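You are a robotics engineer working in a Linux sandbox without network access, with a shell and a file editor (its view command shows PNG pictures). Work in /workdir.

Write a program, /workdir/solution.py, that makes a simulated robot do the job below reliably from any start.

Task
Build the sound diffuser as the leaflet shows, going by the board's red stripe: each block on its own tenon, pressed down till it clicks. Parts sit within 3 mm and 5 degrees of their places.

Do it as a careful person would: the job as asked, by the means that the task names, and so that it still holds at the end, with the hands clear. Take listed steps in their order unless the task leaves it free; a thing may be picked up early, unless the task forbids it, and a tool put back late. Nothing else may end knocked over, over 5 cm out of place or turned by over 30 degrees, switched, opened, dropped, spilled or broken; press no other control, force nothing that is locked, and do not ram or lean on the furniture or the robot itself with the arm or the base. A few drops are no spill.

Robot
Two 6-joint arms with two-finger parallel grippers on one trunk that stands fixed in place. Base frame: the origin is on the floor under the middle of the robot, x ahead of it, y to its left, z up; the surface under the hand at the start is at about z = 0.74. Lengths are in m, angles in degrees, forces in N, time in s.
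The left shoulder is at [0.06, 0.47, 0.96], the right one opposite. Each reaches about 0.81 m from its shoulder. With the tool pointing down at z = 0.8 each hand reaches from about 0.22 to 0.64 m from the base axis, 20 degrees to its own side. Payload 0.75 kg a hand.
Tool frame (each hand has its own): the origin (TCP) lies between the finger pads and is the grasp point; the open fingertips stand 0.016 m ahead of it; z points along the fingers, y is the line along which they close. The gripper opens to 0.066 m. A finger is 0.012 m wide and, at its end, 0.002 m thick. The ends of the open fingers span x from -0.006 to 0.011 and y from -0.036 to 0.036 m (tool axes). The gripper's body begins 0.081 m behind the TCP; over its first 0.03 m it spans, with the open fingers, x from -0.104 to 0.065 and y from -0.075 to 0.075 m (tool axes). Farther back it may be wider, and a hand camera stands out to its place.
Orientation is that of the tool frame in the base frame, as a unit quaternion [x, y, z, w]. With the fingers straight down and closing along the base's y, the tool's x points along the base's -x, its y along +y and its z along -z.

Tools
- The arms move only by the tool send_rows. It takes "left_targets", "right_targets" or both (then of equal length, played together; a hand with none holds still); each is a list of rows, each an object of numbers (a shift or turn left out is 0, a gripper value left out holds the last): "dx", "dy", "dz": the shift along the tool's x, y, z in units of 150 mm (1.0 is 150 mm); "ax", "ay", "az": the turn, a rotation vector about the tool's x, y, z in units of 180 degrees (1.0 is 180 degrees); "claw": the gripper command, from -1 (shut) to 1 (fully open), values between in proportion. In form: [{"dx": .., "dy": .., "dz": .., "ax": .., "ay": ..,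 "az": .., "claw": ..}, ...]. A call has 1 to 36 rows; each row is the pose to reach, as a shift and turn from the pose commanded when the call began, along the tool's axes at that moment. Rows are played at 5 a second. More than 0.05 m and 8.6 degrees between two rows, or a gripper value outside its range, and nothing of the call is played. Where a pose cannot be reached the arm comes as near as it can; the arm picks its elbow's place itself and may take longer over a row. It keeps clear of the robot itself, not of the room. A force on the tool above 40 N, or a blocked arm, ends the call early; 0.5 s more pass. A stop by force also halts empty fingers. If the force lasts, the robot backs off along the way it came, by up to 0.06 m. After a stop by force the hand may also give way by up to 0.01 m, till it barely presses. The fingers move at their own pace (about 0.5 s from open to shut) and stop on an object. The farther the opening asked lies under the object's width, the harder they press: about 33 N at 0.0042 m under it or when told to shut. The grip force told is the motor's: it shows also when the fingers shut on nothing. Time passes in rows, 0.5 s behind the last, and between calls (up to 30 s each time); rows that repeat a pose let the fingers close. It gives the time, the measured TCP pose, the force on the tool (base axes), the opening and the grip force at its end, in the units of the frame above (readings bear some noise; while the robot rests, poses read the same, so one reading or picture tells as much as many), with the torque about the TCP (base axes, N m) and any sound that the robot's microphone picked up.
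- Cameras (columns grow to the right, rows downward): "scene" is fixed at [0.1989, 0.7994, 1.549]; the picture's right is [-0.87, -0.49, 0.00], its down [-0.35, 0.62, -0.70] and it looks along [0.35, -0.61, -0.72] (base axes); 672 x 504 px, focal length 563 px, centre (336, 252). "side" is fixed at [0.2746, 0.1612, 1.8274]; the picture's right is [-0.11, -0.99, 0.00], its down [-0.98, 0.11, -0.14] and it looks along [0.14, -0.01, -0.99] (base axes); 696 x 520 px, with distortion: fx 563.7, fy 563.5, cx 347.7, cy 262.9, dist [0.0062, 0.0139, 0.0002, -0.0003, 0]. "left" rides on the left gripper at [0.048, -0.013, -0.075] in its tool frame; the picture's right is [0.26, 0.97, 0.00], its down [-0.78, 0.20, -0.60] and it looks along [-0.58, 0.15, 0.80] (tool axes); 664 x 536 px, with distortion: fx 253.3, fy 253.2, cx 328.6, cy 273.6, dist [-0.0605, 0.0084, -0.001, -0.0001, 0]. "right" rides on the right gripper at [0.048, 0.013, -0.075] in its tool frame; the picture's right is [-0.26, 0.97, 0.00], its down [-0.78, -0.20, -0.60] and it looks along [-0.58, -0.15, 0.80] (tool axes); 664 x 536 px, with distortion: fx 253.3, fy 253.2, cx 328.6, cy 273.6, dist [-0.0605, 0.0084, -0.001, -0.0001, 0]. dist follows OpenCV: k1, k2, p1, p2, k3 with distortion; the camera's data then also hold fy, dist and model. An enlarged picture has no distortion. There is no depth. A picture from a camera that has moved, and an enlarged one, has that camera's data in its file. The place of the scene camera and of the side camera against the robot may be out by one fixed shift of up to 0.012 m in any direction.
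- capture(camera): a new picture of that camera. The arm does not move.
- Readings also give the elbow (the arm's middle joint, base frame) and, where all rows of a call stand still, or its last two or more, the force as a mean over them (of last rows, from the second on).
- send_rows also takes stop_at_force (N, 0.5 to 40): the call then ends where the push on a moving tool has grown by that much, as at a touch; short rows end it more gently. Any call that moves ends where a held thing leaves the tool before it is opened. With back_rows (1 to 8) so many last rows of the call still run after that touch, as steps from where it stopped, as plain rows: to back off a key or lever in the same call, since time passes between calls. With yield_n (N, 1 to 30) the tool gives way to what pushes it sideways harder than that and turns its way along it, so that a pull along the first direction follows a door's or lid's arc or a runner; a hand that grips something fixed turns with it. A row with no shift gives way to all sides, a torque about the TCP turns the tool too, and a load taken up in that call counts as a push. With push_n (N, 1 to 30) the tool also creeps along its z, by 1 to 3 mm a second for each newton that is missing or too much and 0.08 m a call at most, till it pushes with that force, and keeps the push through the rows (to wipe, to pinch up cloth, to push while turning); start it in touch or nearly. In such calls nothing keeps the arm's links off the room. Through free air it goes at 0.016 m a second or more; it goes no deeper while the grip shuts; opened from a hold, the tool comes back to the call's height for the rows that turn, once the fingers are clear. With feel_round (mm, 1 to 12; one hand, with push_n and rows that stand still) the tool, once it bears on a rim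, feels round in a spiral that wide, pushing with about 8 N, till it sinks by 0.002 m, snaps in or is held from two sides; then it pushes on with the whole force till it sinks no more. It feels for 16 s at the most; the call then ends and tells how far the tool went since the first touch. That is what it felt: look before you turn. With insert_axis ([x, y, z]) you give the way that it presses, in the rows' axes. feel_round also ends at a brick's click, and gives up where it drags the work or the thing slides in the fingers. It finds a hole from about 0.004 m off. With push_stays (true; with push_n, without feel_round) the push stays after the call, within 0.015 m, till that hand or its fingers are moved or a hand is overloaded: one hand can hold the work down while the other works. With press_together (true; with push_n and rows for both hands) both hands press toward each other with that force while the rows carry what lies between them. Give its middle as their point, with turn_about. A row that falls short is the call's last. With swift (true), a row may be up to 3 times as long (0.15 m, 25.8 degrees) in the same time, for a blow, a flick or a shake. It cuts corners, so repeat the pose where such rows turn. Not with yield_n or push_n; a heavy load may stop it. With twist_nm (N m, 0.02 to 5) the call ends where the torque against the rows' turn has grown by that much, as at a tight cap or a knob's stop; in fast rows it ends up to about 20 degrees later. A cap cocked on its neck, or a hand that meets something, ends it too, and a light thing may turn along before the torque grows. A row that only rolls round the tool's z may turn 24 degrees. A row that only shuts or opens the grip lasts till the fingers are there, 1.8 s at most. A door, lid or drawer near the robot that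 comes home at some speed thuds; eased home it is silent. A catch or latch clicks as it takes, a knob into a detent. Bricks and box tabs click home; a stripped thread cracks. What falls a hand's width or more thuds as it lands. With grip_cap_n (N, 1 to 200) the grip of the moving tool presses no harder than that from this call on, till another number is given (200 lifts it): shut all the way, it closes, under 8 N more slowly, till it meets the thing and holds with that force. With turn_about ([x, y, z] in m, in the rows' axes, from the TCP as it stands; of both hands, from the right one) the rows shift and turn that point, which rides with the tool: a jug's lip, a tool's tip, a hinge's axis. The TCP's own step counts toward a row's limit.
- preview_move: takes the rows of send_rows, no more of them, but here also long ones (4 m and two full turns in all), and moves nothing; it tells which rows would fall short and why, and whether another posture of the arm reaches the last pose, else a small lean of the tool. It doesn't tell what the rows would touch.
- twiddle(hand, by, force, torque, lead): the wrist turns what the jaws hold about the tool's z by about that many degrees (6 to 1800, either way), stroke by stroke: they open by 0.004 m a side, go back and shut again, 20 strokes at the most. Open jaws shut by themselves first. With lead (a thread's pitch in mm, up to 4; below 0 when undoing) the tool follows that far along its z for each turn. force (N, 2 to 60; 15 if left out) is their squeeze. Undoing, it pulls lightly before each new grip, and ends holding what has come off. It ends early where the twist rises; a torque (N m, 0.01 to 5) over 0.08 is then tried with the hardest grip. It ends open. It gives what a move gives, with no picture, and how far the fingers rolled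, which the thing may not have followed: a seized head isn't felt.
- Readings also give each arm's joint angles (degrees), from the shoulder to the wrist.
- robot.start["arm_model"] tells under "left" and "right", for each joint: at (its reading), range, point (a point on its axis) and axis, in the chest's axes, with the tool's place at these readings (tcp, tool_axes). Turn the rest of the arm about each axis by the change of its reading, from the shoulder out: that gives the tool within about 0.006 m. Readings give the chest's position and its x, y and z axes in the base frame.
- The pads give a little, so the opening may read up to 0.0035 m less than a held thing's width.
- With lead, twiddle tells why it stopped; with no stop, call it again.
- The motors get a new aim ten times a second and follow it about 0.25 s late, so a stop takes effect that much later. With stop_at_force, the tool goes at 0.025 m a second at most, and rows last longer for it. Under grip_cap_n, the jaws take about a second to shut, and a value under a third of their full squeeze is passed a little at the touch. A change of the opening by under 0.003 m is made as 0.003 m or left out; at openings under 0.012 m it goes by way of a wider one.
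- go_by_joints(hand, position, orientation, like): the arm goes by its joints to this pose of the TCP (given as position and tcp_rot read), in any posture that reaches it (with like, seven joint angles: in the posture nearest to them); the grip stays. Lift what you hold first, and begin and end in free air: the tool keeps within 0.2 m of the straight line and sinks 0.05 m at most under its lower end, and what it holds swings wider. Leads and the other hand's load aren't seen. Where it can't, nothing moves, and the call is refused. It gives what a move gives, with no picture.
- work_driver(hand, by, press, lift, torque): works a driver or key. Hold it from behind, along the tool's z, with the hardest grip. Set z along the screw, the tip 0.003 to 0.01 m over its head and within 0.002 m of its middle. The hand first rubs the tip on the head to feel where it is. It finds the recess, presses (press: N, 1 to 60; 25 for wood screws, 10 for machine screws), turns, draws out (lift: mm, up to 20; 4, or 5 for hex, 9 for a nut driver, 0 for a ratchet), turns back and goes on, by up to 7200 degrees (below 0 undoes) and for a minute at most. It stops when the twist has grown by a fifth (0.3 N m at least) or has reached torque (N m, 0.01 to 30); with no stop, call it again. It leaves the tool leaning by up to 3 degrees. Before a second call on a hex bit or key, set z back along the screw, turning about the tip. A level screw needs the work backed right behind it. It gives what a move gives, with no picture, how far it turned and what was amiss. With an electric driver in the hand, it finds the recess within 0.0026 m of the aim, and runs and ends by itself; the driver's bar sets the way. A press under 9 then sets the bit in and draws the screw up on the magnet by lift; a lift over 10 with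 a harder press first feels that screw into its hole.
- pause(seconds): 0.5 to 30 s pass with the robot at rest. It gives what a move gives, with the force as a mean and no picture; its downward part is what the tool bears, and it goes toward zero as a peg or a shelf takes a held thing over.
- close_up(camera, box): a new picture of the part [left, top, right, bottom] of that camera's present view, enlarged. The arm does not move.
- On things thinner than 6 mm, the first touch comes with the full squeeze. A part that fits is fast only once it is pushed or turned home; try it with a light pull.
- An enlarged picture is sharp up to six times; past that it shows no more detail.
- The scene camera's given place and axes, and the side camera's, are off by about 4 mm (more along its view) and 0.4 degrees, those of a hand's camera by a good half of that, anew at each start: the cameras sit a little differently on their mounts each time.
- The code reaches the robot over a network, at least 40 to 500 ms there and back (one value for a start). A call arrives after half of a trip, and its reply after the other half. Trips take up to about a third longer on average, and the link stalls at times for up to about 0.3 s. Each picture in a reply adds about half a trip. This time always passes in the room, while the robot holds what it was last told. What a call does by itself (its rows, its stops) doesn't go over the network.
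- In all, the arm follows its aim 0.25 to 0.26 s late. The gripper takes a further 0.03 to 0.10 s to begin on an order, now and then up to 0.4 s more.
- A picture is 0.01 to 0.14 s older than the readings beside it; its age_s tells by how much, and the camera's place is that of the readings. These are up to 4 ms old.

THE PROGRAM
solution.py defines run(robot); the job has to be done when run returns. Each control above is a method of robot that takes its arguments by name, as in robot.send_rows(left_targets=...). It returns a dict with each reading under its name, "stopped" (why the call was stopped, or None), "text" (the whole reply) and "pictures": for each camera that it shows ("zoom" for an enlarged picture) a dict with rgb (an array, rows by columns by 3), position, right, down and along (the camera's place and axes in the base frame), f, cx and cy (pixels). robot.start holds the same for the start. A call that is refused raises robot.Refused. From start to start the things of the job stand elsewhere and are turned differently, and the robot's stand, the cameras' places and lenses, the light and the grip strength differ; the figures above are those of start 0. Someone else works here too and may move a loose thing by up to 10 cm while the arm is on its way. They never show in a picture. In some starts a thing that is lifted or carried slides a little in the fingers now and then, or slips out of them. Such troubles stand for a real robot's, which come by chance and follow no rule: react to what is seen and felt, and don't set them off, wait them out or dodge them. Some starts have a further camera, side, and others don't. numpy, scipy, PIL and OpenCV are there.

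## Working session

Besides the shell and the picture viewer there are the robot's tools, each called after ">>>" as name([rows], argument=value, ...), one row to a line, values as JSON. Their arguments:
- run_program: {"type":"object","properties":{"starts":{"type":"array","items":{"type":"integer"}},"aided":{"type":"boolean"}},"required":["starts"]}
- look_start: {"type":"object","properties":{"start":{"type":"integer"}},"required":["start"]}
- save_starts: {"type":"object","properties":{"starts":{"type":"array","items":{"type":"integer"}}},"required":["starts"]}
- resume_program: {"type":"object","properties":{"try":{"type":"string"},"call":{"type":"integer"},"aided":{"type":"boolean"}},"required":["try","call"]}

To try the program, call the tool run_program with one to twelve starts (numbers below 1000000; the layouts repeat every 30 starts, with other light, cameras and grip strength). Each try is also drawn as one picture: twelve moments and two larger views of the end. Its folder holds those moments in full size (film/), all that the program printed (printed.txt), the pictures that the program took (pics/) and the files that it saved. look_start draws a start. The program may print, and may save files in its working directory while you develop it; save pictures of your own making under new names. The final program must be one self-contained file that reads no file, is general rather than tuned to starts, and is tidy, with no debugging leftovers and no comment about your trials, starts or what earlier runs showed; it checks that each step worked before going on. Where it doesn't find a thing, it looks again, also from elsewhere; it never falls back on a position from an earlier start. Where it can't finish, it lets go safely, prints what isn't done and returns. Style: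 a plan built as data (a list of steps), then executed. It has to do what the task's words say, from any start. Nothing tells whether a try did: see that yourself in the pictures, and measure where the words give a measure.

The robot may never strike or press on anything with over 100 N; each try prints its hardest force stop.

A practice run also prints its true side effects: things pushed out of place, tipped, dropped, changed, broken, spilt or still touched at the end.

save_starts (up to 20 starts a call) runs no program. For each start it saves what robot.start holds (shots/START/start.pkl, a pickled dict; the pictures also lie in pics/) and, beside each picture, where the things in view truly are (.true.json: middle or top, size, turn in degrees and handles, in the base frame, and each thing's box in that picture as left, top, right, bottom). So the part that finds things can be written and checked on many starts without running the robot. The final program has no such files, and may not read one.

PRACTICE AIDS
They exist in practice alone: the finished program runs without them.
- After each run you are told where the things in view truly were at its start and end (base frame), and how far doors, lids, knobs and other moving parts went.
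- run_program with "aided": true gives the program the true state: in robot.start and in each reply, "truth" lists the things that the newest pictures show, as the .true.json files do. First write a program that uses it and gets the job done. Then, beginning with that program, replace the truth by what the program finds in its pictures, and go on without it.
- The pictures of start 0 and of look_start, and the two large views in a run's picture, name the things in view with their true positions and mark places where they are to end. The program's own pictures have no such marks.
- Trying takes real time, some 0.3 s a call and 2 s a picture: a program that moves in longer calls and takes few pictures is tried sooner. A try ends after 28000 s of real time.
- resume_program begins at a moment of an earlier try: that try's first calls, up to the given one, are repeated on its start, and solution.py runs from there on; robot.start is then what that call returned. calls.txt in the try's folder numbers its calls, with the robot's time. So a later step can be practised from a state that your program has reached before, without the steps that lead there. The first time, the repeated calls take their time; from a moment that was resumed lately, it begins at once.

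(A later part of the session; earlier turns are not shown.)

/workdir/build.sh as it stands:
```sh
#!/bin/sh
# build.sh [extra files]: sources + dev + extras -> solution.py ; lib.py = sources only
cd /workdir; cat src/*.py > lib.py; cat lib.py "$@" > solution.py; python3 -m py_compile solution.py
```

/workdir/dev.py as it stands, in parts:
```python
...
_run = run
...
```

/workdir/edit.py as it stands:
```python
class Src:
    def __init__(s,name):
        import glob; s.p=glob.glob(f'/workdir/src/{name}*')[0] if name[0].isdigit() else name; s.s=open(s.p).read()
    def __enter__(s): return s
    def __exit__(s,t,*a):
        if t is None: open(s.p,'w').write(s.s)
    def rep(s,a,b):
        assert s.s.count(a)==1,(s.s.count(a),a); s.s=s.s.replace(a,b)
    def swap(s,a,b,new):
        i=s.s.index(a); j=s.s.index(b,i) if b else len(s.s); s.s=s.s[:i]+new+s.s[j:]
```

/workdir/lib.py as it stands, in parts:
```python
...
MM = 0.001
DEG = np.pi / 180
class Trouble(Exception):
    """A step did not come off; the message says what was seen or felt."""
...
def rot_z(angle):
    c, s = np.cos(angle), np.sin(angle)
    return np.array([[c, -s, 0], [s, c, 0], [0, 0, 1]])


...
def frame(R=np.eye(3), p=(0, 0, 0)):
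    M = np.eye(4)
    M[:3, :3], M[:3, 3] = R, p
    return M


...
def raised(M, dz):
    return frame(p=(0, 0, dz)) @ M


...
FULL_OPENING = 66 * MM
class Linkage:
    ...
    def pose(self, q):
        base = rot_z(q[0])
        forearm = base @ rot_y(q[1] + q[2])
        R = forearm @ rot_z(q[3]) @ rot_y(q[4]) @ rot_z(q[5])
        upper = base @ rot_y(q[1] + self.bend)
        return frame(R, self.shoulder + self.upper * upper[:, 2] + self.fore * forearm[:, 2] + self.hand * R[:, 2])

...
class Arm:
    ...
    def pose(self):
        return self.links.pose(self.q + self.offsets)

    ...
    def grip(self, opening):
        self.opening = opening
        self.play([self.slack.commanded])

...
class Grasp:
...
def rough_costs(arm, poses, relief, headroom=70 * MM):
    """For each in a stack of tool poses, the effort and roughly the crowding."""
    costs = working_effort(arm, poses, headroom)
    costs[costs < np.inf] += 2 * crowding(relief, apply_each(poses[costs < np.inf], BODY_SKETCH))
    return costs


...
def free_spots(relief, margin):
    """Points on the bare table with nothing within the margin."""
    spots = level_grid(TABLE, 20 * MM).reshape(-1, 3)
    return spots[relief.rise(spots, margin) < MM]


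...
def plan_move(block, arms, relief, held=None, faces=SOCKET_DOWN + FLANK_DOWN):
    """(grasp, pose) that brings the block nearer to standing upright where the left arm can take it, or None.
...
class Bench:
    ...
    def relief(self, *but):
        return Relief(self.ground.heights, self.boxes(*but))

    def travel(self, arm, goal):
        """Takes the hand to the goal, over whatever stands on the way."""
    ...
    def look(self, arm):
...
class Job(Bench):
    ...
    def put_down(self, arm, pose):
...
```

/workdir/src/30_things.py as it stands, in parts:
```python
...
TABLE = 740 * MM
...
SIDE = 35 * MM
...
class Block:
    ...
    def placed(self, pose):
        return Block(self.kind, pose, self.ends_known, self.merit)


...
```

```bash
cd /workdir && cat src/10_geometry.py src/20_arm.py; cat old/exp_inject.py; cat dev.py
```

```text
import copy
import itertools
from dataclasses import dataclass, field

import cv2
import numpy as np
from scipy.spatial.transform import Rotation

MM = 0.001
DEG = np.pi / 180


class Trouble(Exception):
    """A step did not come off; the message says what was seen or felt."""


# ---------------------------------------------------------------- geometry


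def rot(vector):
    return cv2.Rodrigues(np.array(vector, float))[0]


def rot_y(angle):
    c, s = np.cos(angle), np.sin(angle)
    return np.array([[c, 0, s], [0, 1, 0], [-s, 0, c]])


def rot_z(angle):
    c, s = np.cos(angle), np.sin(angle)
    return np.array([[c, -s, 0], [s, c, 0], [0, 0, 1]])


def rotvec(R):
    return Rotation.from_matrix(R).as_rotvec()


def frame(R=np.eye(3), p=(0, 0, 0)):
    M = np.eye(4)
    M[:3, :3], M[:3, 3] = R, p
    return M


def inv(M):
    return frame(M[:3, :3].T, -M[:3, :3].T @ M[:3, 3])


def apply(M, points):
    return np.asarray(points) @ M[:3, :3].T + M[:3, 3]


def apply_each(poses, points):
    return points @ poses[:, :3, :3].transpose(0, 2, 1) + poses[:, None, :3, 3]


def raised(M, dz):
    return frame(p=(0, 0, dz)) @ M


def nudged(M, twist):
    """M shifted by twist[:3] and turned about its own origin by twist[3:], in its parent's axes."""
    return frame(rot(twist[3:]) @ M[:3, :3], M[:3, 3] + twist[:3])


def gap(A, B):
    """The twist that nudges B onto A."""
    return np.r_[A[:3, 3] - B[:3, 3], rotvec(A[:3, :3] @ B[:3, :3].T)]


def lever(offset):
    """Turns a twist about one point into the same motion about the point at this offset."""
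    L = np.eye(6)
    L[:3, 3:] = np.cross(np.eye(3), offset).T
    return L


def spread(xy, z, tilt, yaw):
    """A twist's worth of doubt, from millimetres and degrees."""
    return np.array([xy * MM, xy * MM, z * MM, tilt * DEG, tilt * DEG, yaw * DEG])


def yaw_of(M):
    return np.arctan2(M[1, 0], M[0, 0])


def tilt_of(M):
    return np.arccos(np.clip(M[2, 2], -1, 1))


def wrap(angle, period=2 * np.pi):
    return (angle + period / 2) % period - period / 2


def norm(v):
    return np.linalg.norm(v, axis=-1)


def bearing(v):
    return np.arctan2(v[..., 1], v[..., 0])


def tool_down(p, yaw):
    """Tool pose at p with the fingers straight down and the camera looking along the heading yaw."""
    return frame(rot_z(yaw) @ rot_y(np.pi), p)


# ---------------------------------------------------------------- the arms

JOINTS = [0, 1, 3, 4, 5, 6]
FULL_OPENING = 66 * MM


class Linkage:
    """Closed-form kinematics of a six-joint arm with a spherical wrist."""

    def __init__(self, start, side):
        model = start["arm_model"][side]
        points = np.array(model["point"]) + start["chest position"]
        tcp = np.add(model["tcp"], start["chest position"])
        self.shoulder, elbow, wrist = points[1], points[3], points[5]
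        self.upper, self.fore, self.hand = norm(elbow - self.shoulder), norm(wrist - elbow), norm(tcp - wrist)
        self.bend = np.arccos((elbow - self.shoulder)[2] / self.upper) - model["at"][1] * DEG
        mirror = np.sign(model["axis"][0][2])
        self.signs = np.array([mirror, 1, 1, mirror, 1, mirror])
        self.low, self.high = np.array(model["range"])[JOINTS].T * DEG + [[3 * DEG], [-3 * DEG]]
        self.low[2:5], self.high[3] = (self.bend + 22 * DEG, -100 * DEG, 12 * DEG), 100 * DEG

    def pose(self, q):
        base = rot_z(q[0])
        forearm = base @ rot_y(q[1] + q[2])
        R = forearm @ rot_z(q[3]) @ rot_y(q[4]) @ rot_z(q[5])
        upper = base @ rot_y(q[1] + self.bend)
        return frame(R, self.shoulder + self.upper * upper[:, 2] + self.fore * forearm[:, 2] + self.hand * R[:, 2])

    def overhang(self, q):
        """How far out from the shoulder the hand's weight hangs."""
        upper, fore, hand = (q[..., 1] + angle for angle in (self.bend, q[..., 2], q[..., 2] + q[..., 4] * np.cos(q[..., 3])))
        return self.upper * np.sin(upper) + self.fore * np.sin(fore) + 0.4 * self.hand * np.sin(hand)

    def jacobian(self, q):
        here = self.pose(q)
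        return np.array([gap(self.pose(q + 1e-5 * unit), here) for unit in np.eye(6)]).T / 1e-5

    def joints(self, M):
        """The joint angles for a pose, or for each in a stack of poses."""
        d = M[..., :3, 3] - self.hand * M[..., :3, 2] - self.shoulder
        cosine = (norm(d) ** 2 - self.upper**2 - self.fore**2) / (2 * self.upper * self.fore)
        elbow = np.arccos(np.clip(cosine, -1, 1))
        inner = np.arctan2(self.fore * np.sin(elbow), self.upper + self.fore * np.cos(elbow))
        base, upper = bearing(d), np.arctan2(norm(d[..., :2]), d[..., 2]) - inner
        x, y, z = np.moveaxis(M[..., :3, :3], (-2, -1), (0, 1))
        x, y = np.cos(base) * x + np.sin(base) * y, np.cos(base) * y - np.sin(base) * x
        x, z = np.cos(upper + elbow) * x - np.sin(upper + elbow) * z, np.cos(upper + elbow) * z + np.sin(upper + elbow) * x
        wrist = np.arctan2(y[2], x[2]), np.arccos(np.clip(z[2], -1, 1)), np.arctan2(z[1], -z[0])
        return np.stack([base, upper - self.bend, elbow + self.bend, *wrist], -1)

    def effort(self, M):
        """How awkward a pose is: infinite out of reach, and higher near the joints' limits."""
        q = self.joints(M)
        spare = np.minimum(q - self.low, self.high - q) / (np.array([10, 10, 40, 40, 20, 30]) * DEG)
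        strain = 5 * np.maximum(1 - spare, 0) ** 2 + (q / (np.array([720, 720, 720, 120, 720, 240]) * DEG)) ** 2
        return np.where(spare.min(-1) > 0.1, strain.sum(-1), np.inf)


class Slack:
    """How far each joint stays from its aim: a sag, and friction against the way it last went.

    Rows count from the commanded pose, which is never told, so a Kalman filter follows all three.
    """

    SCATTER = np.array([0.12, 0.2, 0.26, 0.16, 0.23, 0.22]) * DEG

    def __init__(self, links, q):
        self.links = links
        self.sag = np.array([0, 1.1, 0.3, 0, 0.05, 0]) * DEG
        self.friction = np.array([0.14, 1.0, 0.4, 0.12, 0.2, 0.19]) * DEG
        self.doubt = np.diag(np.r_[self.SCATTER / 2, self.friction / 4, np.zeros(6)] ** 2)
        self.restart(self.aim(q, 0))

    def restart(self, q):
        """Takes the commanded pose to be roughly that of these joint angles."""
        self.commanded = self.links.pose(q)
        self.doubt[12:], self.doubt[:, 12:] = 0, 0
        self.doubt[12:, 12:] = np.diag(spread(4, 7, 0.8, 0.5) ** 2)

    def loaded(self, q):
        """Sag and friction in this posture: the shoulder's grow as the arm reaches out."""
        extra = (self.links.overhang(q) - 0.4)[..., None] * np.eye(6)[1]
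        return self.sag + 3.4 * DEG * extra, self.friction + 1.8 * DEG * extra

    def aim(self, q, way):
        sag, friction = self.loaded(q)
        return q - sag + friction * way

    def command(self, M):
        carry = np.eye(18)
        carry[12:, 12:] = lever(M[:3, 3] - self.commanded[:3, 3])
        self.commanded, self.doubt = M, carry @ self.doubt @ carry.T

    def learn(self, q, way, travel):
        """Takes in where a free move ended; way is 0 for a joint that tells nothing."""
        self.doubt += np.diag(np.r_[self.SCATTER / 2, self.friction / 10, spread(0.2, 0.2, 0.02, 0.02)] ** 2) * (0.002 + travel**2)
        H = np.c_[np.eye(6), -np.diag(way), np.linalg.inv(self.links.jacobian(q))] * abs(way)[:, None]
        miss = np.clip((self.aim(q, way) - self.links.joints(self.commanded)) * abs(way), -1.5 * DEG, 1.5 * DEG)
        gain = self.doubt @ H.T @ np.linalg.inv(H @ self.doubt @ H.T + np.diag(self.SCATTER**2))
        step = gain @ miss
        self.doubt -= gain @ H @ self.doubt
        self.sag, self.friction = self.sag + step[:6], np.maximum(self.friction + step[6:12], 0.05 * DEG)
        self.commanded = nudged(self.commanded, step[12:])


def camera_pose(picture):
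    axes = np.stack([picture["right"], picture["down"], picture["along"]], 1)
    return frame(Rotation.from_matrix(axes).as_matrix(), picture["position"])


class Arm:
    """One arm. Poses given to it and by it are true poses: readings corrected by the joint offsets."""

    STIFFNESS = np.array([100, 265, 227, 100, 100, 30])  # N m a radian

    def __init__(self, robot, side):
        self.robot, self.side = robot, side
        self.links = Linkage(robot.start, side)
        self.offsets = np.zeros(6)
        self.take(robot.start)
        self.slack = Slack(self.links, self.q)
        self.mount = self.mount_as_told = inv(self.pose) @ camera_pose(robot.start["pictures"][side])
        self.opening = FULL_OPENING
        self.held = None  # the block in the fingers, its pose in tool axes
        self.clicked = False
        self.tried = []  # poses worked at since the last block clicked
        self.table_tones = []  # as its camera has seen them

    def take(self, reply):
        self.q = np.array(reply[self.side + "_joint angles"])[JOINTS] * self.links.signs * DEG
        self.sharpen(frame(Rotation.from_quat(reply[self.side + "_tcp_rot"]).as_matrix(), reply[self.side + "_position"]))
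        self.width = reply[self.side + "_grip_width"]
        self.force = np.array(reply[self.side + "_ft_force"])

    def listen(self, reply):
        self.clicked |= any(word in str(reply.get("heard")) for word in ("snap", "click"))

    def sharpen(self, told, doubt=0.035 * DEG):
        """Improves the joint readings, which are off by about doubt, from a told pose of the tool."""
        weight = doubt / np.repeat([0.12 * MM, 0.055 * DEG], 3)
        J = self.links.jacobian(self.q) * weight[:, None]
        self.q = self.q + np.linalg.solve(J.T @ J + np.eye(6), J.T @ (gap(told, self.links.pose(self.q)) * weight))

    @property
    def pose(self):
        return self.links.pose(self.q + self.offsets)

    def route(self, goals, stride):
        """Joint readings, one set a row, along straight lines through the goals."""
        rows, start = [], self.pose
        for goal in goals:
            a, b = self.links.joints(start), self.links.joints(goal)
            turn = abs(b - a) @ [1, 0, 0, 1, 0, 1] + abs((b - a) @ [0, 1, 1, 0, 1, 0])
            fine = int(turn / (2 * DEG)) + 2
            Rs = [self.links.pose(a + (b - a) * t)[:3, :3] for t in np.linspace(0, 1, fine)]
            swing = sum(norm(rotvec(R.T @ S)) for R, S in zip(Rs, Rs[1:]))
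            count = int(max(norm(goal[:3, 3] - start[:3, 3]) / stride, swing / (7 * DEG))) + 1
            for t in np.arange(1, count + 1) / count:
                R = self.links.pose(a + (b - a) * t)[:3, :3]
                rows.append(self.links.joints(frame(R, start[:3, 3] * (1 - t) + goal[:3, 3] * t)) - self.offsets)
            start = goal
        return np.array(rows)

    def play(self, poses):
        """Sends commanded poses, adding rows where two lie too far apart."""
        rows, last = [], self.slack.commanded
        for M in poses:
            step = gap(M, last)
            count = int(max(norm(step[:3]) / (49 * MM), norm(step[3:]) / (8.4 * DEG))) + 1
            rows += [nudged(last, step * (i + 1) / count) for i in range(count)]
            last = M
        claw = 2 * self.opening / FULL_OPENING - 1
        for first in range(0, len(rows), 36):
            targets = []
            for M in rows[first : first + 36]:
                D = inv(self.slack.commanded) @ M
                values = np.r_[D[:3, 3] / 0.15, rotvec(D[:3, :3]) / np.pi, claw]
                targets.append(dict(zip(("dx", "dy", "dz", "ax", "ay", "az", "claw"), values.tolist())))
            reply = self.robot.send_rows(**{self.side + "_targets": targets})
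            self.take(reply)
            self.slack.command(M)
            self.listen(reply)
            if reply["stopped"]:
                self.slack.restart(self.q)
                raise Trouble(reply["stopped"])
            if "out of reach" in reply["text"]:
                self.slack.restart(self.slack.aim(self.q, 0))

    def move(self, *goals, stride=40 * MM, free=True):
        """Goes through the goals, aiming past each joint's friction. free: nothing is in touch."""
        before = self.q
        rows = self.route(goals, stride)
        steps = np.diff(np.vstack([before, rows]), axis=0)
        aims = self.slack.aim(rows, np.clip(steps / (0.06 * DEG), -1, 1))
        self.play([self.links.pose(q) for q in (*aims, aims[-1])])
        if free:
            gentle = (abs(steps[-1]) > 0.06 * DEG) & (abs(steps[-1]) < 4 * DEG)
            went = (self.q - before) * np.sign(steps[-1])
            sliding = gentle & ((went > 0.1 * DEG) | (abs(steps[-3:].sum(0)) > DEG))
            self.slack.learn(self.q, np.sign(steps[-1]) * sliding, norm(self.q[:3] - before[:3]))

    def bear_down(self, force):
        """Aims each joint just so far past where it stands that the tool pushes straight down with this force."""
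        torque = -force * self.links.jacobian(self.q)[2]
        aim = self.slack.aim(self.q + torque / self.STIFFNESS, np.sign(torque) * (abs(torque) > 0.5))
        self.play([self.links.pose(aim)] * 2)

    def grip(self, opening):
        self.opening = opening
        self.play([self.slack.commanded])

    def heading(self, point):
        return bearing(point - self.links.shoulder)

    def outlook(self, point, distance, turn=0.0, least_lean=0.0):
        """A pose from which the hand camera sees the point clear of the fingers, or None.

        The tool leans away from the shoulder as far as it must, and is rolled by turn.
        """
        ray = np.array([-np.sin(12 * DEG), 0, np.cos(12 * DEG)])
        for lean in np.arange(least_lean, 61 * DEG, 5 * DEG):
            R = rot_z(self.heading(point)) @ rot_y(np.pi - lean) @ rot_z(-turn)
            M = frame(R, point - R @ (distance * ray + self.mount[:3, 3]))
            if self.links.effort(M) < 2.5:
                return M
        return None

# ==== experiment: blocks are let go now and then while carried
def experiment(robot):
    seed = int(abs(robot.start['left_position'][0] * 1e4 + robot.start['left_position'][2] * 7e4 + robot.start['right_position'][1] * 3e4))
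    rng = np.random.default_rng(seed); st = dict(carry=False, n=0)
    cross, play = Bench.cross, Arm.play
    def _cross(self, arm, goal):
        st['carry'] = bool(arm.held) and rng.random() < 0.2 and st['n'] < 5
        try: cross(self, arm, goal)
        finally: st['carry'] = False
    def _play(self, poses):
        if not (st['carry'] and len(poses) >= 5 and norm(gap(poses[0], poses[-1])[:2]) > 0.05): return play(self, poses)
        st['carry'] = False; st['n'] += 1
        k = int(rng.integers(max(3, len(poses) // 3), len(poses) + 1)); real = self.robot
        class Spy:
            def send_rows(s, **kw):
                for r in list(kw.values())[0][-3:]: r['claw'] = 0.4
                return real.send_rows(**kw)
        self.robot = Spy()
        try: play(self, poses[:k])
        finally: self.robot = real
        play(self, [self.slack.commanded])
        log('DROPPED', self.held.kind, _fmt(self.pose)); raise Trouble('INJECTED drop')
    Bench.cross, Arm.play = _cross, _play
    _run(robot)


# ==== dev only
import pickle, time, functools, traceback, os
np.set_printoptions(precision=2, suppress=True, linewidth=220)
_LOG = open('log.txt', 'a'); _S = dict(depth=0, n=0, clock=0, truth=None, job=None, pic=0)
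def log(*a): print(' ' * _S['depth'], *a, sep=' ', file=_LOG, flush=True)
_U = np.array([MM] * 3 + [DEG] * 3)
def _fmt(x):
    if isinstance(x, Arm): return x.side
    if isinstance(x, Block): return f"<{x.kind} {x.at.round(3).tolist()} tilt{tilt_of(x.pose)/DEG:.0f} m{x.merit:.2f} e{x.ends_known:.1f}>"
    if isinstance(x, Grasp): return f"<G {x.arm.side} skew{x.skew/DEG:.0f} cost{x.cost:.1f}>"
    if isinstance(x, Fit): return f"<Fit {_fmt(x.pose)} sup{x.support:.2f} seen{x.seen:.0f}>"
    if isinstance(x, View): return f"v{getattr(x,'n','')}"
    if isinstance(x, Box): return 'box'
    if isinstance(x, np.ndarray) and x.shape == (4, 4): return f"[{(x[:3,3]/MM).round(1).tolist()} y{yaw_of(x)/DEG:.1f} t{tilt_of(x)/DEG:.1f}]"
    if isinstance(x, np.ndarray) and x.shape == (6,): return str(x / _U)
    if isinstance(x, np.ndarray): return str(x.round(3).tolist())
    if isinstance(x, (tuple, list)): return '(' + ', '.join(map(_fmt, x)) + ')'
    if isinstance(x, float): return f"{x:.4g}"
    return str(x)
def _trace(owner, name, after=None, quiet=False):
    f = owner[name] if isinstance(owner, dict) else getattr(owner, name)
    @functools.wraps(f)
    def g(*a, **k):
        shown = [x for x in a if not isinstance(x, (Bench, Relief, dict, Board))]
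        if not quiet: log(f"{name}{_fmt(shown)} #{_S['n']} t{_S['clock']:.0f}")
        _S['depth'] += 1; t = time.process_time()
        try: r = f(*a, **k)
        except Trouble as e:
            log('!!', name, e); raise
        finally: _S['depth'] -= 1
        t = time.process_time() - t
        if after or r is not None: log(f" {name} ->", after(r, *a) if after else _fmt(r), f"cpu{t:.1f}" if t > 1 and quiet else '')
        return r
    if isinstance(owner, dict): owner[name] = g
    else: setattr(owner, name, g)
for _n in 'calibrate_arms check_board draw_board pick put_down peer_at_ends seat_block pass_edge press_home fit_block inspect make_room recover take_stock scrutinise dislodge clear_board survey_table study_leaflet find_board'.split():
    _trace(Job, _n)
for _n in 'plan_pull follow_board sight_seat'.split(): _trace(Job, _n, quiet=True)
_trace(Job, 'gauge', lambda r, j, a, v: _fmt(a.held.pose) + f" before{_S.pop('as',0):.2f} sup{_S.get('sup',0):.2f} fits{_S.pop('fits',0)}", True)
_trace(Job, 'note_blocks', lambda r, j, v, *a: _fmt(v) + ' ' + ' '.join(f"{k}{sum(b.kind==k for b in j.blocks)}" for k in HEIGHTS), True)
for _n in 'plan_drag plan_move find_stray plan_clearing plan_shove'.split(): _trace(globals(), _n, quiet=True)
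_trace(globals(), 'calibrate', lambda r, s, *a: _fmt(r) + ' ' + str(s[-1][0].offsets / DEG), True)
_aim = Slack.aim
def _a(self, q, way):
    r = _aim(self, q, way)
    if np.ndim(q) == 2: _S['aim'] = (q, way, r)
    return r
Slack.aim = _a
_trace(globals(), 'find_blocks', lambda r, *a: _fmt(r), True)
_fit = fit
def fit(*a, **k):
    r = _fit(*a, **k)
    if k.get('reach') == 2: _S['as'] = r.support
    if k.get('reach') == 6: _S['sup'] = r.support if not _S.get('fits') else max(_S['sup'], r.support); _S['fits'] = _S.get('fits', 0) + 1
    return r
_move = Arm.move
def _m(self, *goals, **k):
    q0 = self.q
    try:
        _move(self, *goals, **k)
        with open('moves.pkl', 'ab') as f: pickle.dump((self.side, q0, *_S['aim'], self.q, k.get('free', True), self.held and self.held.kind, self.force), f)
    finally: log(f"move {self.side[0]} {_fmt(goals[-1])} off{(gap(self.pose, goals[-1]) / _U).round(1).tolist()} F{self.force.round().tolist()} w{self.width/MM:.1f} #{_S['n']}")
Arm.move = _m
_bd = Arm.bear_down
def _b(self, force):
    _bd(self, force); log('bear', force, 'F', self.force.round().tolist(), 'z %.1f' % (self.pose[2, 3] / MM))
Arm.bear_down = _b
_look = Bench.look
def _l(self, arm):
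    v = _look(self, arm); v.n = _S['n']; _S['picture']['table'] = v.table
    with open('views.pkl', 'ab') as f:
        pickle.dump(dict(n=v.n, side=arm.side, q=arm.q, pose=arm.pose, mount=arm.mount, width=arm.width, pic={k: x for k, x in _S['picture'].items() if k != 'rgb'},
            held=arm.held and (arm.held.kind, arm.held.pose), board=self.board and (self.board.pose, set(self.board.filled)),
            blocks=[(b.kind, b.pose, b.ends_known, b.merit) for b in self.blocks], truth=_S['truth']), f)
    return v
Bench.look = _l
class _Robot:
    def __init__(s, robot): s._r = robot; s.start = robot.start; s.Refused = robot.Refused
    def __getattr__(s, name):
        def call(**k):
            _S['n'] += 1; r = getattr(s._r, name)(**k); _S['clock'] = r.get('clock', _S['clock'])
            if name == 'capture': _S['truth'] = r.get('truth'); _S['picture'] = r['pictures'][k['camera']]
            if r.get('heard'): log('HEARD', r['heard'], f"#{_S['n']}")
            if r.get('stopped'): log('STOPPED', r['stopped'], f"#{_S['n']}")
            return r
        return call
for _p in (PREPARATION,):
    _p[:] = [(s[0], getattr(Job, s[1].__name__), *s[2:]) for s in _p]
import zlib
def _save(job):
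    keep = job.robot, job.ground.grid
    job.robot = job.ground.grid = None
    for a in job.arms.values(): a.robot = None
    open(f"ck_{_S['n']}.z", 'wb').write(zlib.compress(pickle.dumps(_plain(job)), 1))
    job.robot, job.ground.grid = keep
    for a in job.arms.values(): a.robot = job.robot
def _plain(x):
    return dict(arms={s: {k: ({a: b for a, b in vars(v).items() if a != 'links'} if k in ('links', 'slack') else v and vars(v) if k == 'held' else v) for k, v in vars(a).items()} for s, a in x.arms.items()},
        calibrated=[a.side for a in x.calibrated], parked=[a.side for a in x.parked], votes=x.ground.votes.astype(np.float16), heights=x.ground.heights,
        board=vars(x.board), blocks=[vars(b) for b in x.blocks], rest={k: v for k, v in vars(x).items() if k not in ('arms', 'calibrated', 'parked', 'ground', 'board', 'blocks', 'robot')})
def _load(path, robot):
    d = pickle.loads(zlib.decompress(open(path, 'rb').read())); real = robot and robot.start
    class R: start = pickle.load(open('/workdir/shots/0/start.pkl', 'rb'))
    job = Job(R); job.robot = robot
    for s, a in job.arms.items():
        for k, v in d['arms'][s].items():
            if k in ('links', 'slack'): vars(getattr(a, k)).update(v)
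            else: setattr(a, k, v and Block(**v) if k == 'held' else v)
        a.robot = robot
    job.calibrated, job.parked = ([job.arms[s] for s in d[k]] for k in ('calibrated', 'parked'))
    job.ground.votes, job.ground.heights = d['votes'].astype(np.float32), d['heights']
    job.board, job.blocks = Board(**d['board']), [Block(**b) for b in d['blocks']]; vars(job).update(d['rest'])
    _S['n'] = int(path.split('_')[-1][:-2]); return job
_fb = Job.fit_block
def _fit_block(self, cell):
    if not any(a.held for a in self.arms.values()): _save(self)
    return _fb(self, cell)
Job.fit_block = _fit_block
_run = run
def run(robot):
    t = time.time()
    try: globals().get('experiment', _run)(_Robot(robot))
    except Exception: log(traceback.format_exc()); raise
    finally: log('END', _S['n'], 'calls', _S['clock'], 's; real', round(time.time() - t), 'cpu', round(time.process_time()))
```

```bash
cd /workdir && cp -r src old/src_v034 && cat > /tmp/e.py <<'EOF'
import sys; sys.path.insert(0, '/workdir')
from edit import Src
with Src('80') as f:
    f.rep('''            if arm.held:
                self.gauge(arm, self.look(arm))
                block = arm.held.placed(arm.pose @ arm.held.pose)
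                move = plan_move(block, self.arms, self.relief(), Grasp(arm, arm.held.pose))
                if not move:
                    raise Trouble("there is no room to put the block down")
                self.put_down(arm, move[1])
''', '''            if arm.held:
                self.put_back(arm)

    def put_back(self, arm):
        """Puts the held block where it can be taken again; by feel, if it cannot be put down by sight."""
        try:
            self.gauge(arm, self.look(arm))
            move = plan_move(arm.held.placed(arm.pose @ arm.held.pose), self.arms, self.relief(), Grasp(arm, arm.held.pose))
            if move:
                return self.put_down(arm, move[1])
        except Trouble as trouble:
            if not arm.held or arm.width < SIDE - 6 * MM:
                raise
            print(f"put the block back: {trouble}")
        clear = goal = plan_lowering(arm, self.relief())
        self.travel(arm, clear)
        while arm.pose[2, 3] - goal[2, 3] < 5 * MM and goal[2, 3] > TABLE + 20 * MM:
            goal = raised(goal, -4 * MM)
            arm.move(goal, free=False)
        arm.grip(FULL_OPENING)
        arm.held = None
        arm.move(clear, stride=15 * MM, free=False)
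''')
with Src('65') as f:
    f.rep('''def plan_shove(block''', '''def plan_lowering(arm, relief):
    """A tool pose from which the held block, however it hangs, can be lowered onto bare table."""
    length = arm.held.height + SIDE
    for margin in np.array([90, 60, 40, 25]) * MM:
        turns = [rot_z(yaw) @ arm.pose[:3, :3] for yaw in np.arange(0, 360, 30) * DEG]
        poses = np.array([frame(R, spot + (0, 0, 20 * MM)) for spot in free_spots(relief, margin) for R in turns]).reshape(-1, 4, 4)
        costs = rough_costs(arm, poses, relief, length) if len(poses) else [np.inf]
        if min(costs) < np.inf:
            return raised(poses[np.argmin(costs)], length)
    raise Trouble("there is no room to put the block down")


def plan_shove(block''')
EOF
python3 /tmp/e.py && cat > old/exp_blind.py <<'EOF'

# ==== experiment: some holds cannot be gauged
def experiment(robot):
    st = dict(holds=0, bad=None, last=None)
    gauge = Job.gauge
    def _g(self, arm, view):
        if arm.held is not st['last']:
            st['last'] = arm.held; st['holds'] += 1
            if st['holds'] in (1, 3, 6, 9): st['bad'] = arm.held
        if arm.held is st['bad']: raise Trouble('INJECTED cannot be made out')
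        return gauge(self, arm, view)
    Job.gauge = _g
    _run(robot)
EOF
./build.sh dev.py old/exp_blind.py && cat src/30_things.py | sed -n 1,177p
```

```text
# ---------------------------------------------------------------- the things

TABLE = 740 * MM
TRAY_FLOOR = TABLE + 4 * MM
TRAY_RIM = TABLE + 16 * MM
BOARD_TOP = TABLE + 22 * MM
WORKSPACE = np.array([[0.18, -0.45], [0.74, 0.74]])  # it begins at the robot's stand

SIDE = 35 * MM
PITCH = 37 * MM
TENON_SIDE, TENON_HEIGHT = 16 * MM, 11 * MM
HEIGHTS = {"cream": 24 * MM, "teal": 48 * MM, "orange": 72 * MM, "black": 96 * MM}  # in the leaflet's order
CELLS = list(itertools.product(range(5), range(5)))  # (row, column); the stripe runs along row 4
CORNERS = np.array(list(itertools.product((-1, 1), repeat=3)))


@dataclass(eq=False)
class Box:
    pose: np.ndarray  # of its middle
    half: np.ndarray
    colour: str = "grey"

    def corners(self):
        return apply(self.pose, CORNERS * self.half)


def standing_box(pose, x, y, z, colour):
    """The box that spans these (low, high) ranges in the given frame."""
    spans = np.array([x, y, z])
    return Box(pose @ frame(p=spans.mean(1)), np.diff(spans)[:, 0] / 2, colour)


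def edges_of(rings, rounding=0.0, creases=False, spacing=2 * MM):
    """Points on the edges of a solid made of stacked rectangles (half x, half y, z).

    A row holds the point, its edge's direction, the two faces' normals, and (rounding, creases, spacing).
    """
    V = np.array([[(-x, -y, z), (x, -y, z), (x, y, z), (-x, y, z)] for x, y, z in rings])
    sides = np.cross(np.roll(V, -1, 1)[:-1] - V[:-1], V[1:] - V[:-1])
    N = np.vstack([[[(0, 0, -1)] * 4], sides / norm(sides)[..., None], [[(0, 0, 1)] * 4]])
    lines = [(V[i, j], V[i, (j + 1) % 4], N[i, j], N[i + 1, j]) for i in range(len(V)) for j in range(4)]
    lines += [(V[i - 1, j], V[i, j], N[i, j], N[i, j - 1]) for i in range(1, len(V)) for j in range(4)]
    rows = []
    for a, b, one, other in lines:
        count = int(norm(b - a) / spacing)
        for t in np.arange(1, count) / max(count, 1):
            rows.append((a + (b - a) * t, (b - a) / norm(b - a), one, other, (rounding, creases, spacing)))
    return np.array(rows)


def block_edges(height, rounding=0.8 * MM):
    x, z = SIDE / 2 - rounding, height / 2 - rounding
    return edges_of([(x, x, -z), (x, x, z)], rounding, True, 2.5 * MM)


def shifted(edges, p):
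    return edges + np.vstack([p, np.zeros((4, 3))])


BLOCK_EDGES = {kind: block_edges(height) for kind, height in HEIGHTS.items()}
TENON_EDGES = edges_of(np.array([(8, 8, 0), (8, 8, 8.8), (6.5, 6.5, 11)]) * MM)
STRIPE_MIDDLE = np.array([0, -104.3, 0]) * MM
STRIPE_EDGES = shifted(edges_of(np.array([(90.5, 4, 0), (90.5, 4, 0.2)]) * MM, spacing=3 * MM), STRIPE_MIDDLE)


@dataclass(eq=False)
class Block:
    """Its pose is that of its middle, with z pointing from the socket end to the plain end."""

    kind: str
    pose: np.ndarray
    ends_known: float = 0.0  # the weight of the views that tell the socket end from the plain one
    merit: float = 1.0  # how well the picture that last showed it bore it out

    @property
    def height(self):
        return HEIGHTS[self.kind]

    @property
    def at(self):
        return self.pose[:3, 3]

    @property
    def upright(self):
        return tilt_of(self.pose) < 20 * DEG

    def box(self):
        return Box(self.pose, np.array([SIDE, SIDE, self.height]) / 2, self.kind)

    def placed(self, pose):
        return Block(self.kind, pose, self.ends_known, self.merit)


@dataclass(eq=False)
class Board:
    """Its pose is that of the middle cell on its top face, with y pointing away from the stripe."""

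    pose: np.ndarray
    pattern: dict  # cell: kind of block
    filled: set = field(default_factory=set)

    @staticmethod
    def spot(cell, z=0.0):
        return np.array([(cell[1] - 2) * PITCH, (2 - cell[0]) * PITCH, z])

    def seat(self, cell):
        """The block of this cell as it stands when it is home."""
        kind = self.pattern[cell]
        return Block(kind, self.pose @ frame(p=self.spot(cell, HEIGHTS[kind] / 2)), 1.0)

    def slab(self):
        return standing_box(self.pose, (-0.1, 0.1), (-0.112, 0.1), (TABLE - BOARD_TOP, 0), "grey")

    def part(self, cell):
        if cell in self.filled:
            return self.seat(cell).box()
        span = (-TENON_SIDE / 2, TENON_SIDE / 2)
        return standing_box(self.pose @ frame(p=self.spot(cell)), span, span, (0, TENON_HEIGHT), "wood")

    def parts(self):
        return [self.part(cell) for cell in self.pattern]

    def bears(self, block):
        """Whether a loose block lies on the cells, or leans over them."""
        points = apply(inv(self.pose), np.vstack([block.box().corners(), block.at]))
        return bool(np.any(abs(points[:, :2]).max(1) < 2.5 * PITCH))

    def edges(self):
        rows = [STRIPE_EDGES]
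        for cell, kind in self.pattern.items():
            if cell in self.filled:
                rows.append(shifted(BLOCK_EDGES[kind], self.spot(cell, HEIGHTS[kind] / 2)))
            else:
                rows.append(shifted(TENON_EDGES, self.spot(cell)))
        return np.vstack(rows)


# A finger as cross-sections in tool axes: z, x from, x to, and y from, y to beyond half the opening.
FINGER = np.array([(16, -1.5, 9.5, 0, 2.5), (-35, -21, 20, 4, 24), (-52, -27, 28, 6, 29), (-76, -22, 22, 6, 29)]) * MM


def finger_corners(opening, sign):
    return np.array([(x, sign * (opening / 2 + y), z) for z, *s in FINGER for x in s[:2] for y in s[2:]])


def loft(sections, spacing):
    """Points over the solid whose cross-sections are (z, x from, x to, y from, y to)."""
    points = []
    for one, other in zip(sections, sections[1:]):
        for z, x0, x1, y0, y1 in np.linspace(one, other, int(abs(other[0] - one[0]) / spacing) + 2):
            xs, ys = (np.linspace(a, b, int((b - a) / spacing) + 2) for a, b in ((x0, x1), (y0, y1)))
            points += itertools.product(xs, ys, [z])
    return np.array(points)


FINGER_POINTS = loft(FINGER, 8 * MM)
PALM = [(-76, -35, 30, -75, 75), (-111, -35, 30, -75, 75)]
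CAMERA = [(-70, 30, 68, -30, 30), (-111, 30, 68, -30, 30)]
BRACKET = [(-81, -104, -35, -28, 28), (-140, -104, -35, -28, 28)]
WRIST = [(-111, -35, 35, -40, 40), (-230, -35, 35, -35, 35)]
BODY_POINTS, BODY_SKETCH = (np.vstack([loft(np.array(part) * MM, step * MM) for part in (PALM, CAMERA, BRACKET, WRIST)]) for step in (20, 75))


def finger_points(opening):
    finger = FINGER_POINTS + (0, opening / 2, 0)
    return np.vstack([finger, finger * (1, -1, 1)])


def hand_points(opening, held=None):
    """Points over the gripper, and the block that it holds, in tool axes."""
    points = [finger_points(opening), BODY_POINTS]
    if held:
        x, y, z = held.box().half
        points.append(apply(held.pose, loft(np.array([(-z, -x, x, -y, y), (z, -x, x, -y, y)]), 12 * MM)))
    return np.vstack(points)
```

>>> run_program(starts=[130,141])

```text
start 130: the program ran to its end; ended at 1529 s after 1029 calls; force stops 0; side effects: none; picture: runs/035_start130/film.png
truly, at the start (base frame, m): diffuser board middle [0.527, 0.225, 0.756], turned 4.0 degrees; low block middle [0.446, 0.577, 0.756], turned -87.0 degrees; low block middle [0.457, 0.005, 0.756], turned -78.0 degrees; low block middle [0.45, 0.502, 0.756], turned -87.0 degrees; low block middle [0.472, -0.066, 0.756], turned -78.0 degrees; low block middle [0.453, 0.431, 0.756], turned -87.0 degrees; short block middle [0.394, -0.152, 0.757], turned -12.0 degrees; short block middle [0.513, 0.579, 0.768], turned -87.0 degrees; short block middle [0.523, 0.017, 0.768], turned -78.0 degrees; short block middle [0.517, 0.508, 0.768], turned -87.0 degrees; medium block middle [0.537, -0.051, 0.78], turned -78.0 degrees; medium block middle [0.52, 0.436, 0.78], turned -87.0 degrees; medium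 block middle [0.553, -0.122, 0.78], turned -78.0 degrees; medium block middle [0.58, 0.581, 0.78], turned -87.0 degrees; medium block middle [0.589, 0.031, 0.78], turned -78.0 degrees; tall block middle [0.584, 0.511, 0.792], turned -87.0 degrees
truly, at the end (base frame, m): diffuser board middle [0.363, 0.225, 0.756], turned 4.0 degrees; low block middle [0.431, 0.31, 0.774], turned 4.0 degrees; low block middle [0.402, 0.197, 0.774], turned -86.0 degrees; low block middle [0.326, 0.228, 0.774], turned -86.0 degrees; low block middle [0.368, 0.157, 0.774], turned -86.0 degrees; low block middle [0.286, 0.262, 0.774], turned 94.0 degrees; short block middle [0.289, 0.225, 0.786], turned 4.0 degrees; short block middle [0.357, 0.305, 0.786], turned -86.0 degrees; short block middle [0.331, 0.154, 0.786], turned -86.0 degrees; short block middle [0.434, 0.273, 0.786], turned -176.0 degrees; medium block middle [0.4, 0.234, 0.798], turned 94.0 degrees; medium block middle [0.283, 0.299, 0.798], turned -86.0 degrees; medium block middle [0.329, 0.191, 0.798], turned -86.0 degrees; medium block middle [0.36, 0.268, 0.798], turned -86.0 degrees; medium block middle [0.442, 0.163, 0.798], turned -85.0 degrees; tall block middle [0.394, 0.307, 0.81], turned -176.0 degrees
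fit the cream block in row 1, column 5: INJECTED cannot be made out
put the block back: INJECTED cannot be made out
fit the cream block in row 2, column 1: INJECTED cannot be made out
put the block back: INJECTED cannot be made out
fit the cream block in row 2, column 1: the cream block is not where it was
fit the cream block in row 4, column 4: INJECTED cannot be made out
put the block back: INJECTED cannot be made out
fit the cream block in row 5, column 3: INJECTED cannot be made out
put the block back: INJECTED cannot be made out
fit the teal block in row 3, column 1: the teal block has shifted in the fingers
All blocks are fitted and have clicked.

start 141: the program ran to its end; ended at 1494 s after 1072 calls; force stops 0; side effects: none; picture: runs/035_start141/film.png
truly, at the start (base frame, m): diffuser board middle [0.586, 0.181, 0.756], turned 13.0 degrees; low block middle [0.47, 0.528, 0.756], turned -90.0 degrees; low block middle [0.45, -0.031, 0.756], turned -87.0 degrees; low block middle [0.47, 0.453, 0.756], turned -90.0 degrees; low block middle [0.453, -0.102, 0.756], turned -87.0 degrees; low block middle [0.47, 0.382, 0.756], turned -90.0 degrees; short block middle [0.44, -0.182, 0.761], turned 58.0 degrees; short block middle [0.537, 0.527, 0.768], turned -90.0 degrees; short block middle [0.517, -0.029, 0.768], turned -87.0 degrees; short block middle [0.537, 0.456, 0.768], turned -90.0 degrees; medium block middle [0.52, -0.098, 0.78], turned -87.0 degrees; medium block middle [0.537, 0.383, 0.78], turned -90.0 degrees; medium block middle [0.523, -0.171, 0.78], turned -87.0 degrees; medium block middle [0.604, 0.526, 0.78], turned -90.0 degrees; medium block middle [0.584, -0.027, 0.78], turned -87.0 degrees; tall block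 middle [0.604, 0.456, 0.792], turned -90.0 degrees
truly, at the end (base frame, m): diffuser board middle [0.331, 0.194, 0.756], turned 14.0 degrees; low block middle [0.249, 0.217, 0.774], turned 104.0 degrees; low block middle [0.375, 0.174, 0.774], turned 15.0 degrees; low block middle [0.383, 0.29, 0.774], turned 14.0 degrees; low block middle [0.348, 0.128, 0.774], turned -76.0 degrees; low block middle [0.294, 0.191, 0.774], turned -76.0 degrees; short block middle [0.258, 0.182, 0.786], turned 14.0 degrees; short block middle [0.311, 0.272, 0.786], turned -75.0 degrees; short block middle [0.312, 0.119, 0.786], turned 14.0 degrees; short block middle [0.392, 0.254, 0.786], turned -165.0 degrees; medium block middle [0.365, 0.209, 0.798], turned -76.0 degrees; medium block middle [0.239, 0.253, 0.798], turned 104.0 degrees; medium block middle [0.303, 0.155, 0.798], turned -76.0 degrees; medium block middle [0.32, 0.236, 0.798], turned -165.0 degrees; medium block middle [0.42, 0.147, 0.798], turned 14.0 degrees; tall block middle [0.347, 0.281, 0.81], turned -76.0 degrees
fit the cream block in row 1, column 5: INJECTED cannot be made out
put the block back: INJECTED cannot be made out
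fit the cream block in row 2, column 1: INJECTED cannot be made out
put the block back: INJECTED cannot be made out
fit the cream block in row 4, column 4: INJECTED cannot be made out
put the block back: INJECTED cannot be made out
fit the cream block in row 5, column 3: INJECTED cannot be made out
put the block back: INJECTED cannot be made out
fit the orange block in row 3, column 4: the block does not go down into its place
All blocks are fitted and have clicked.
```

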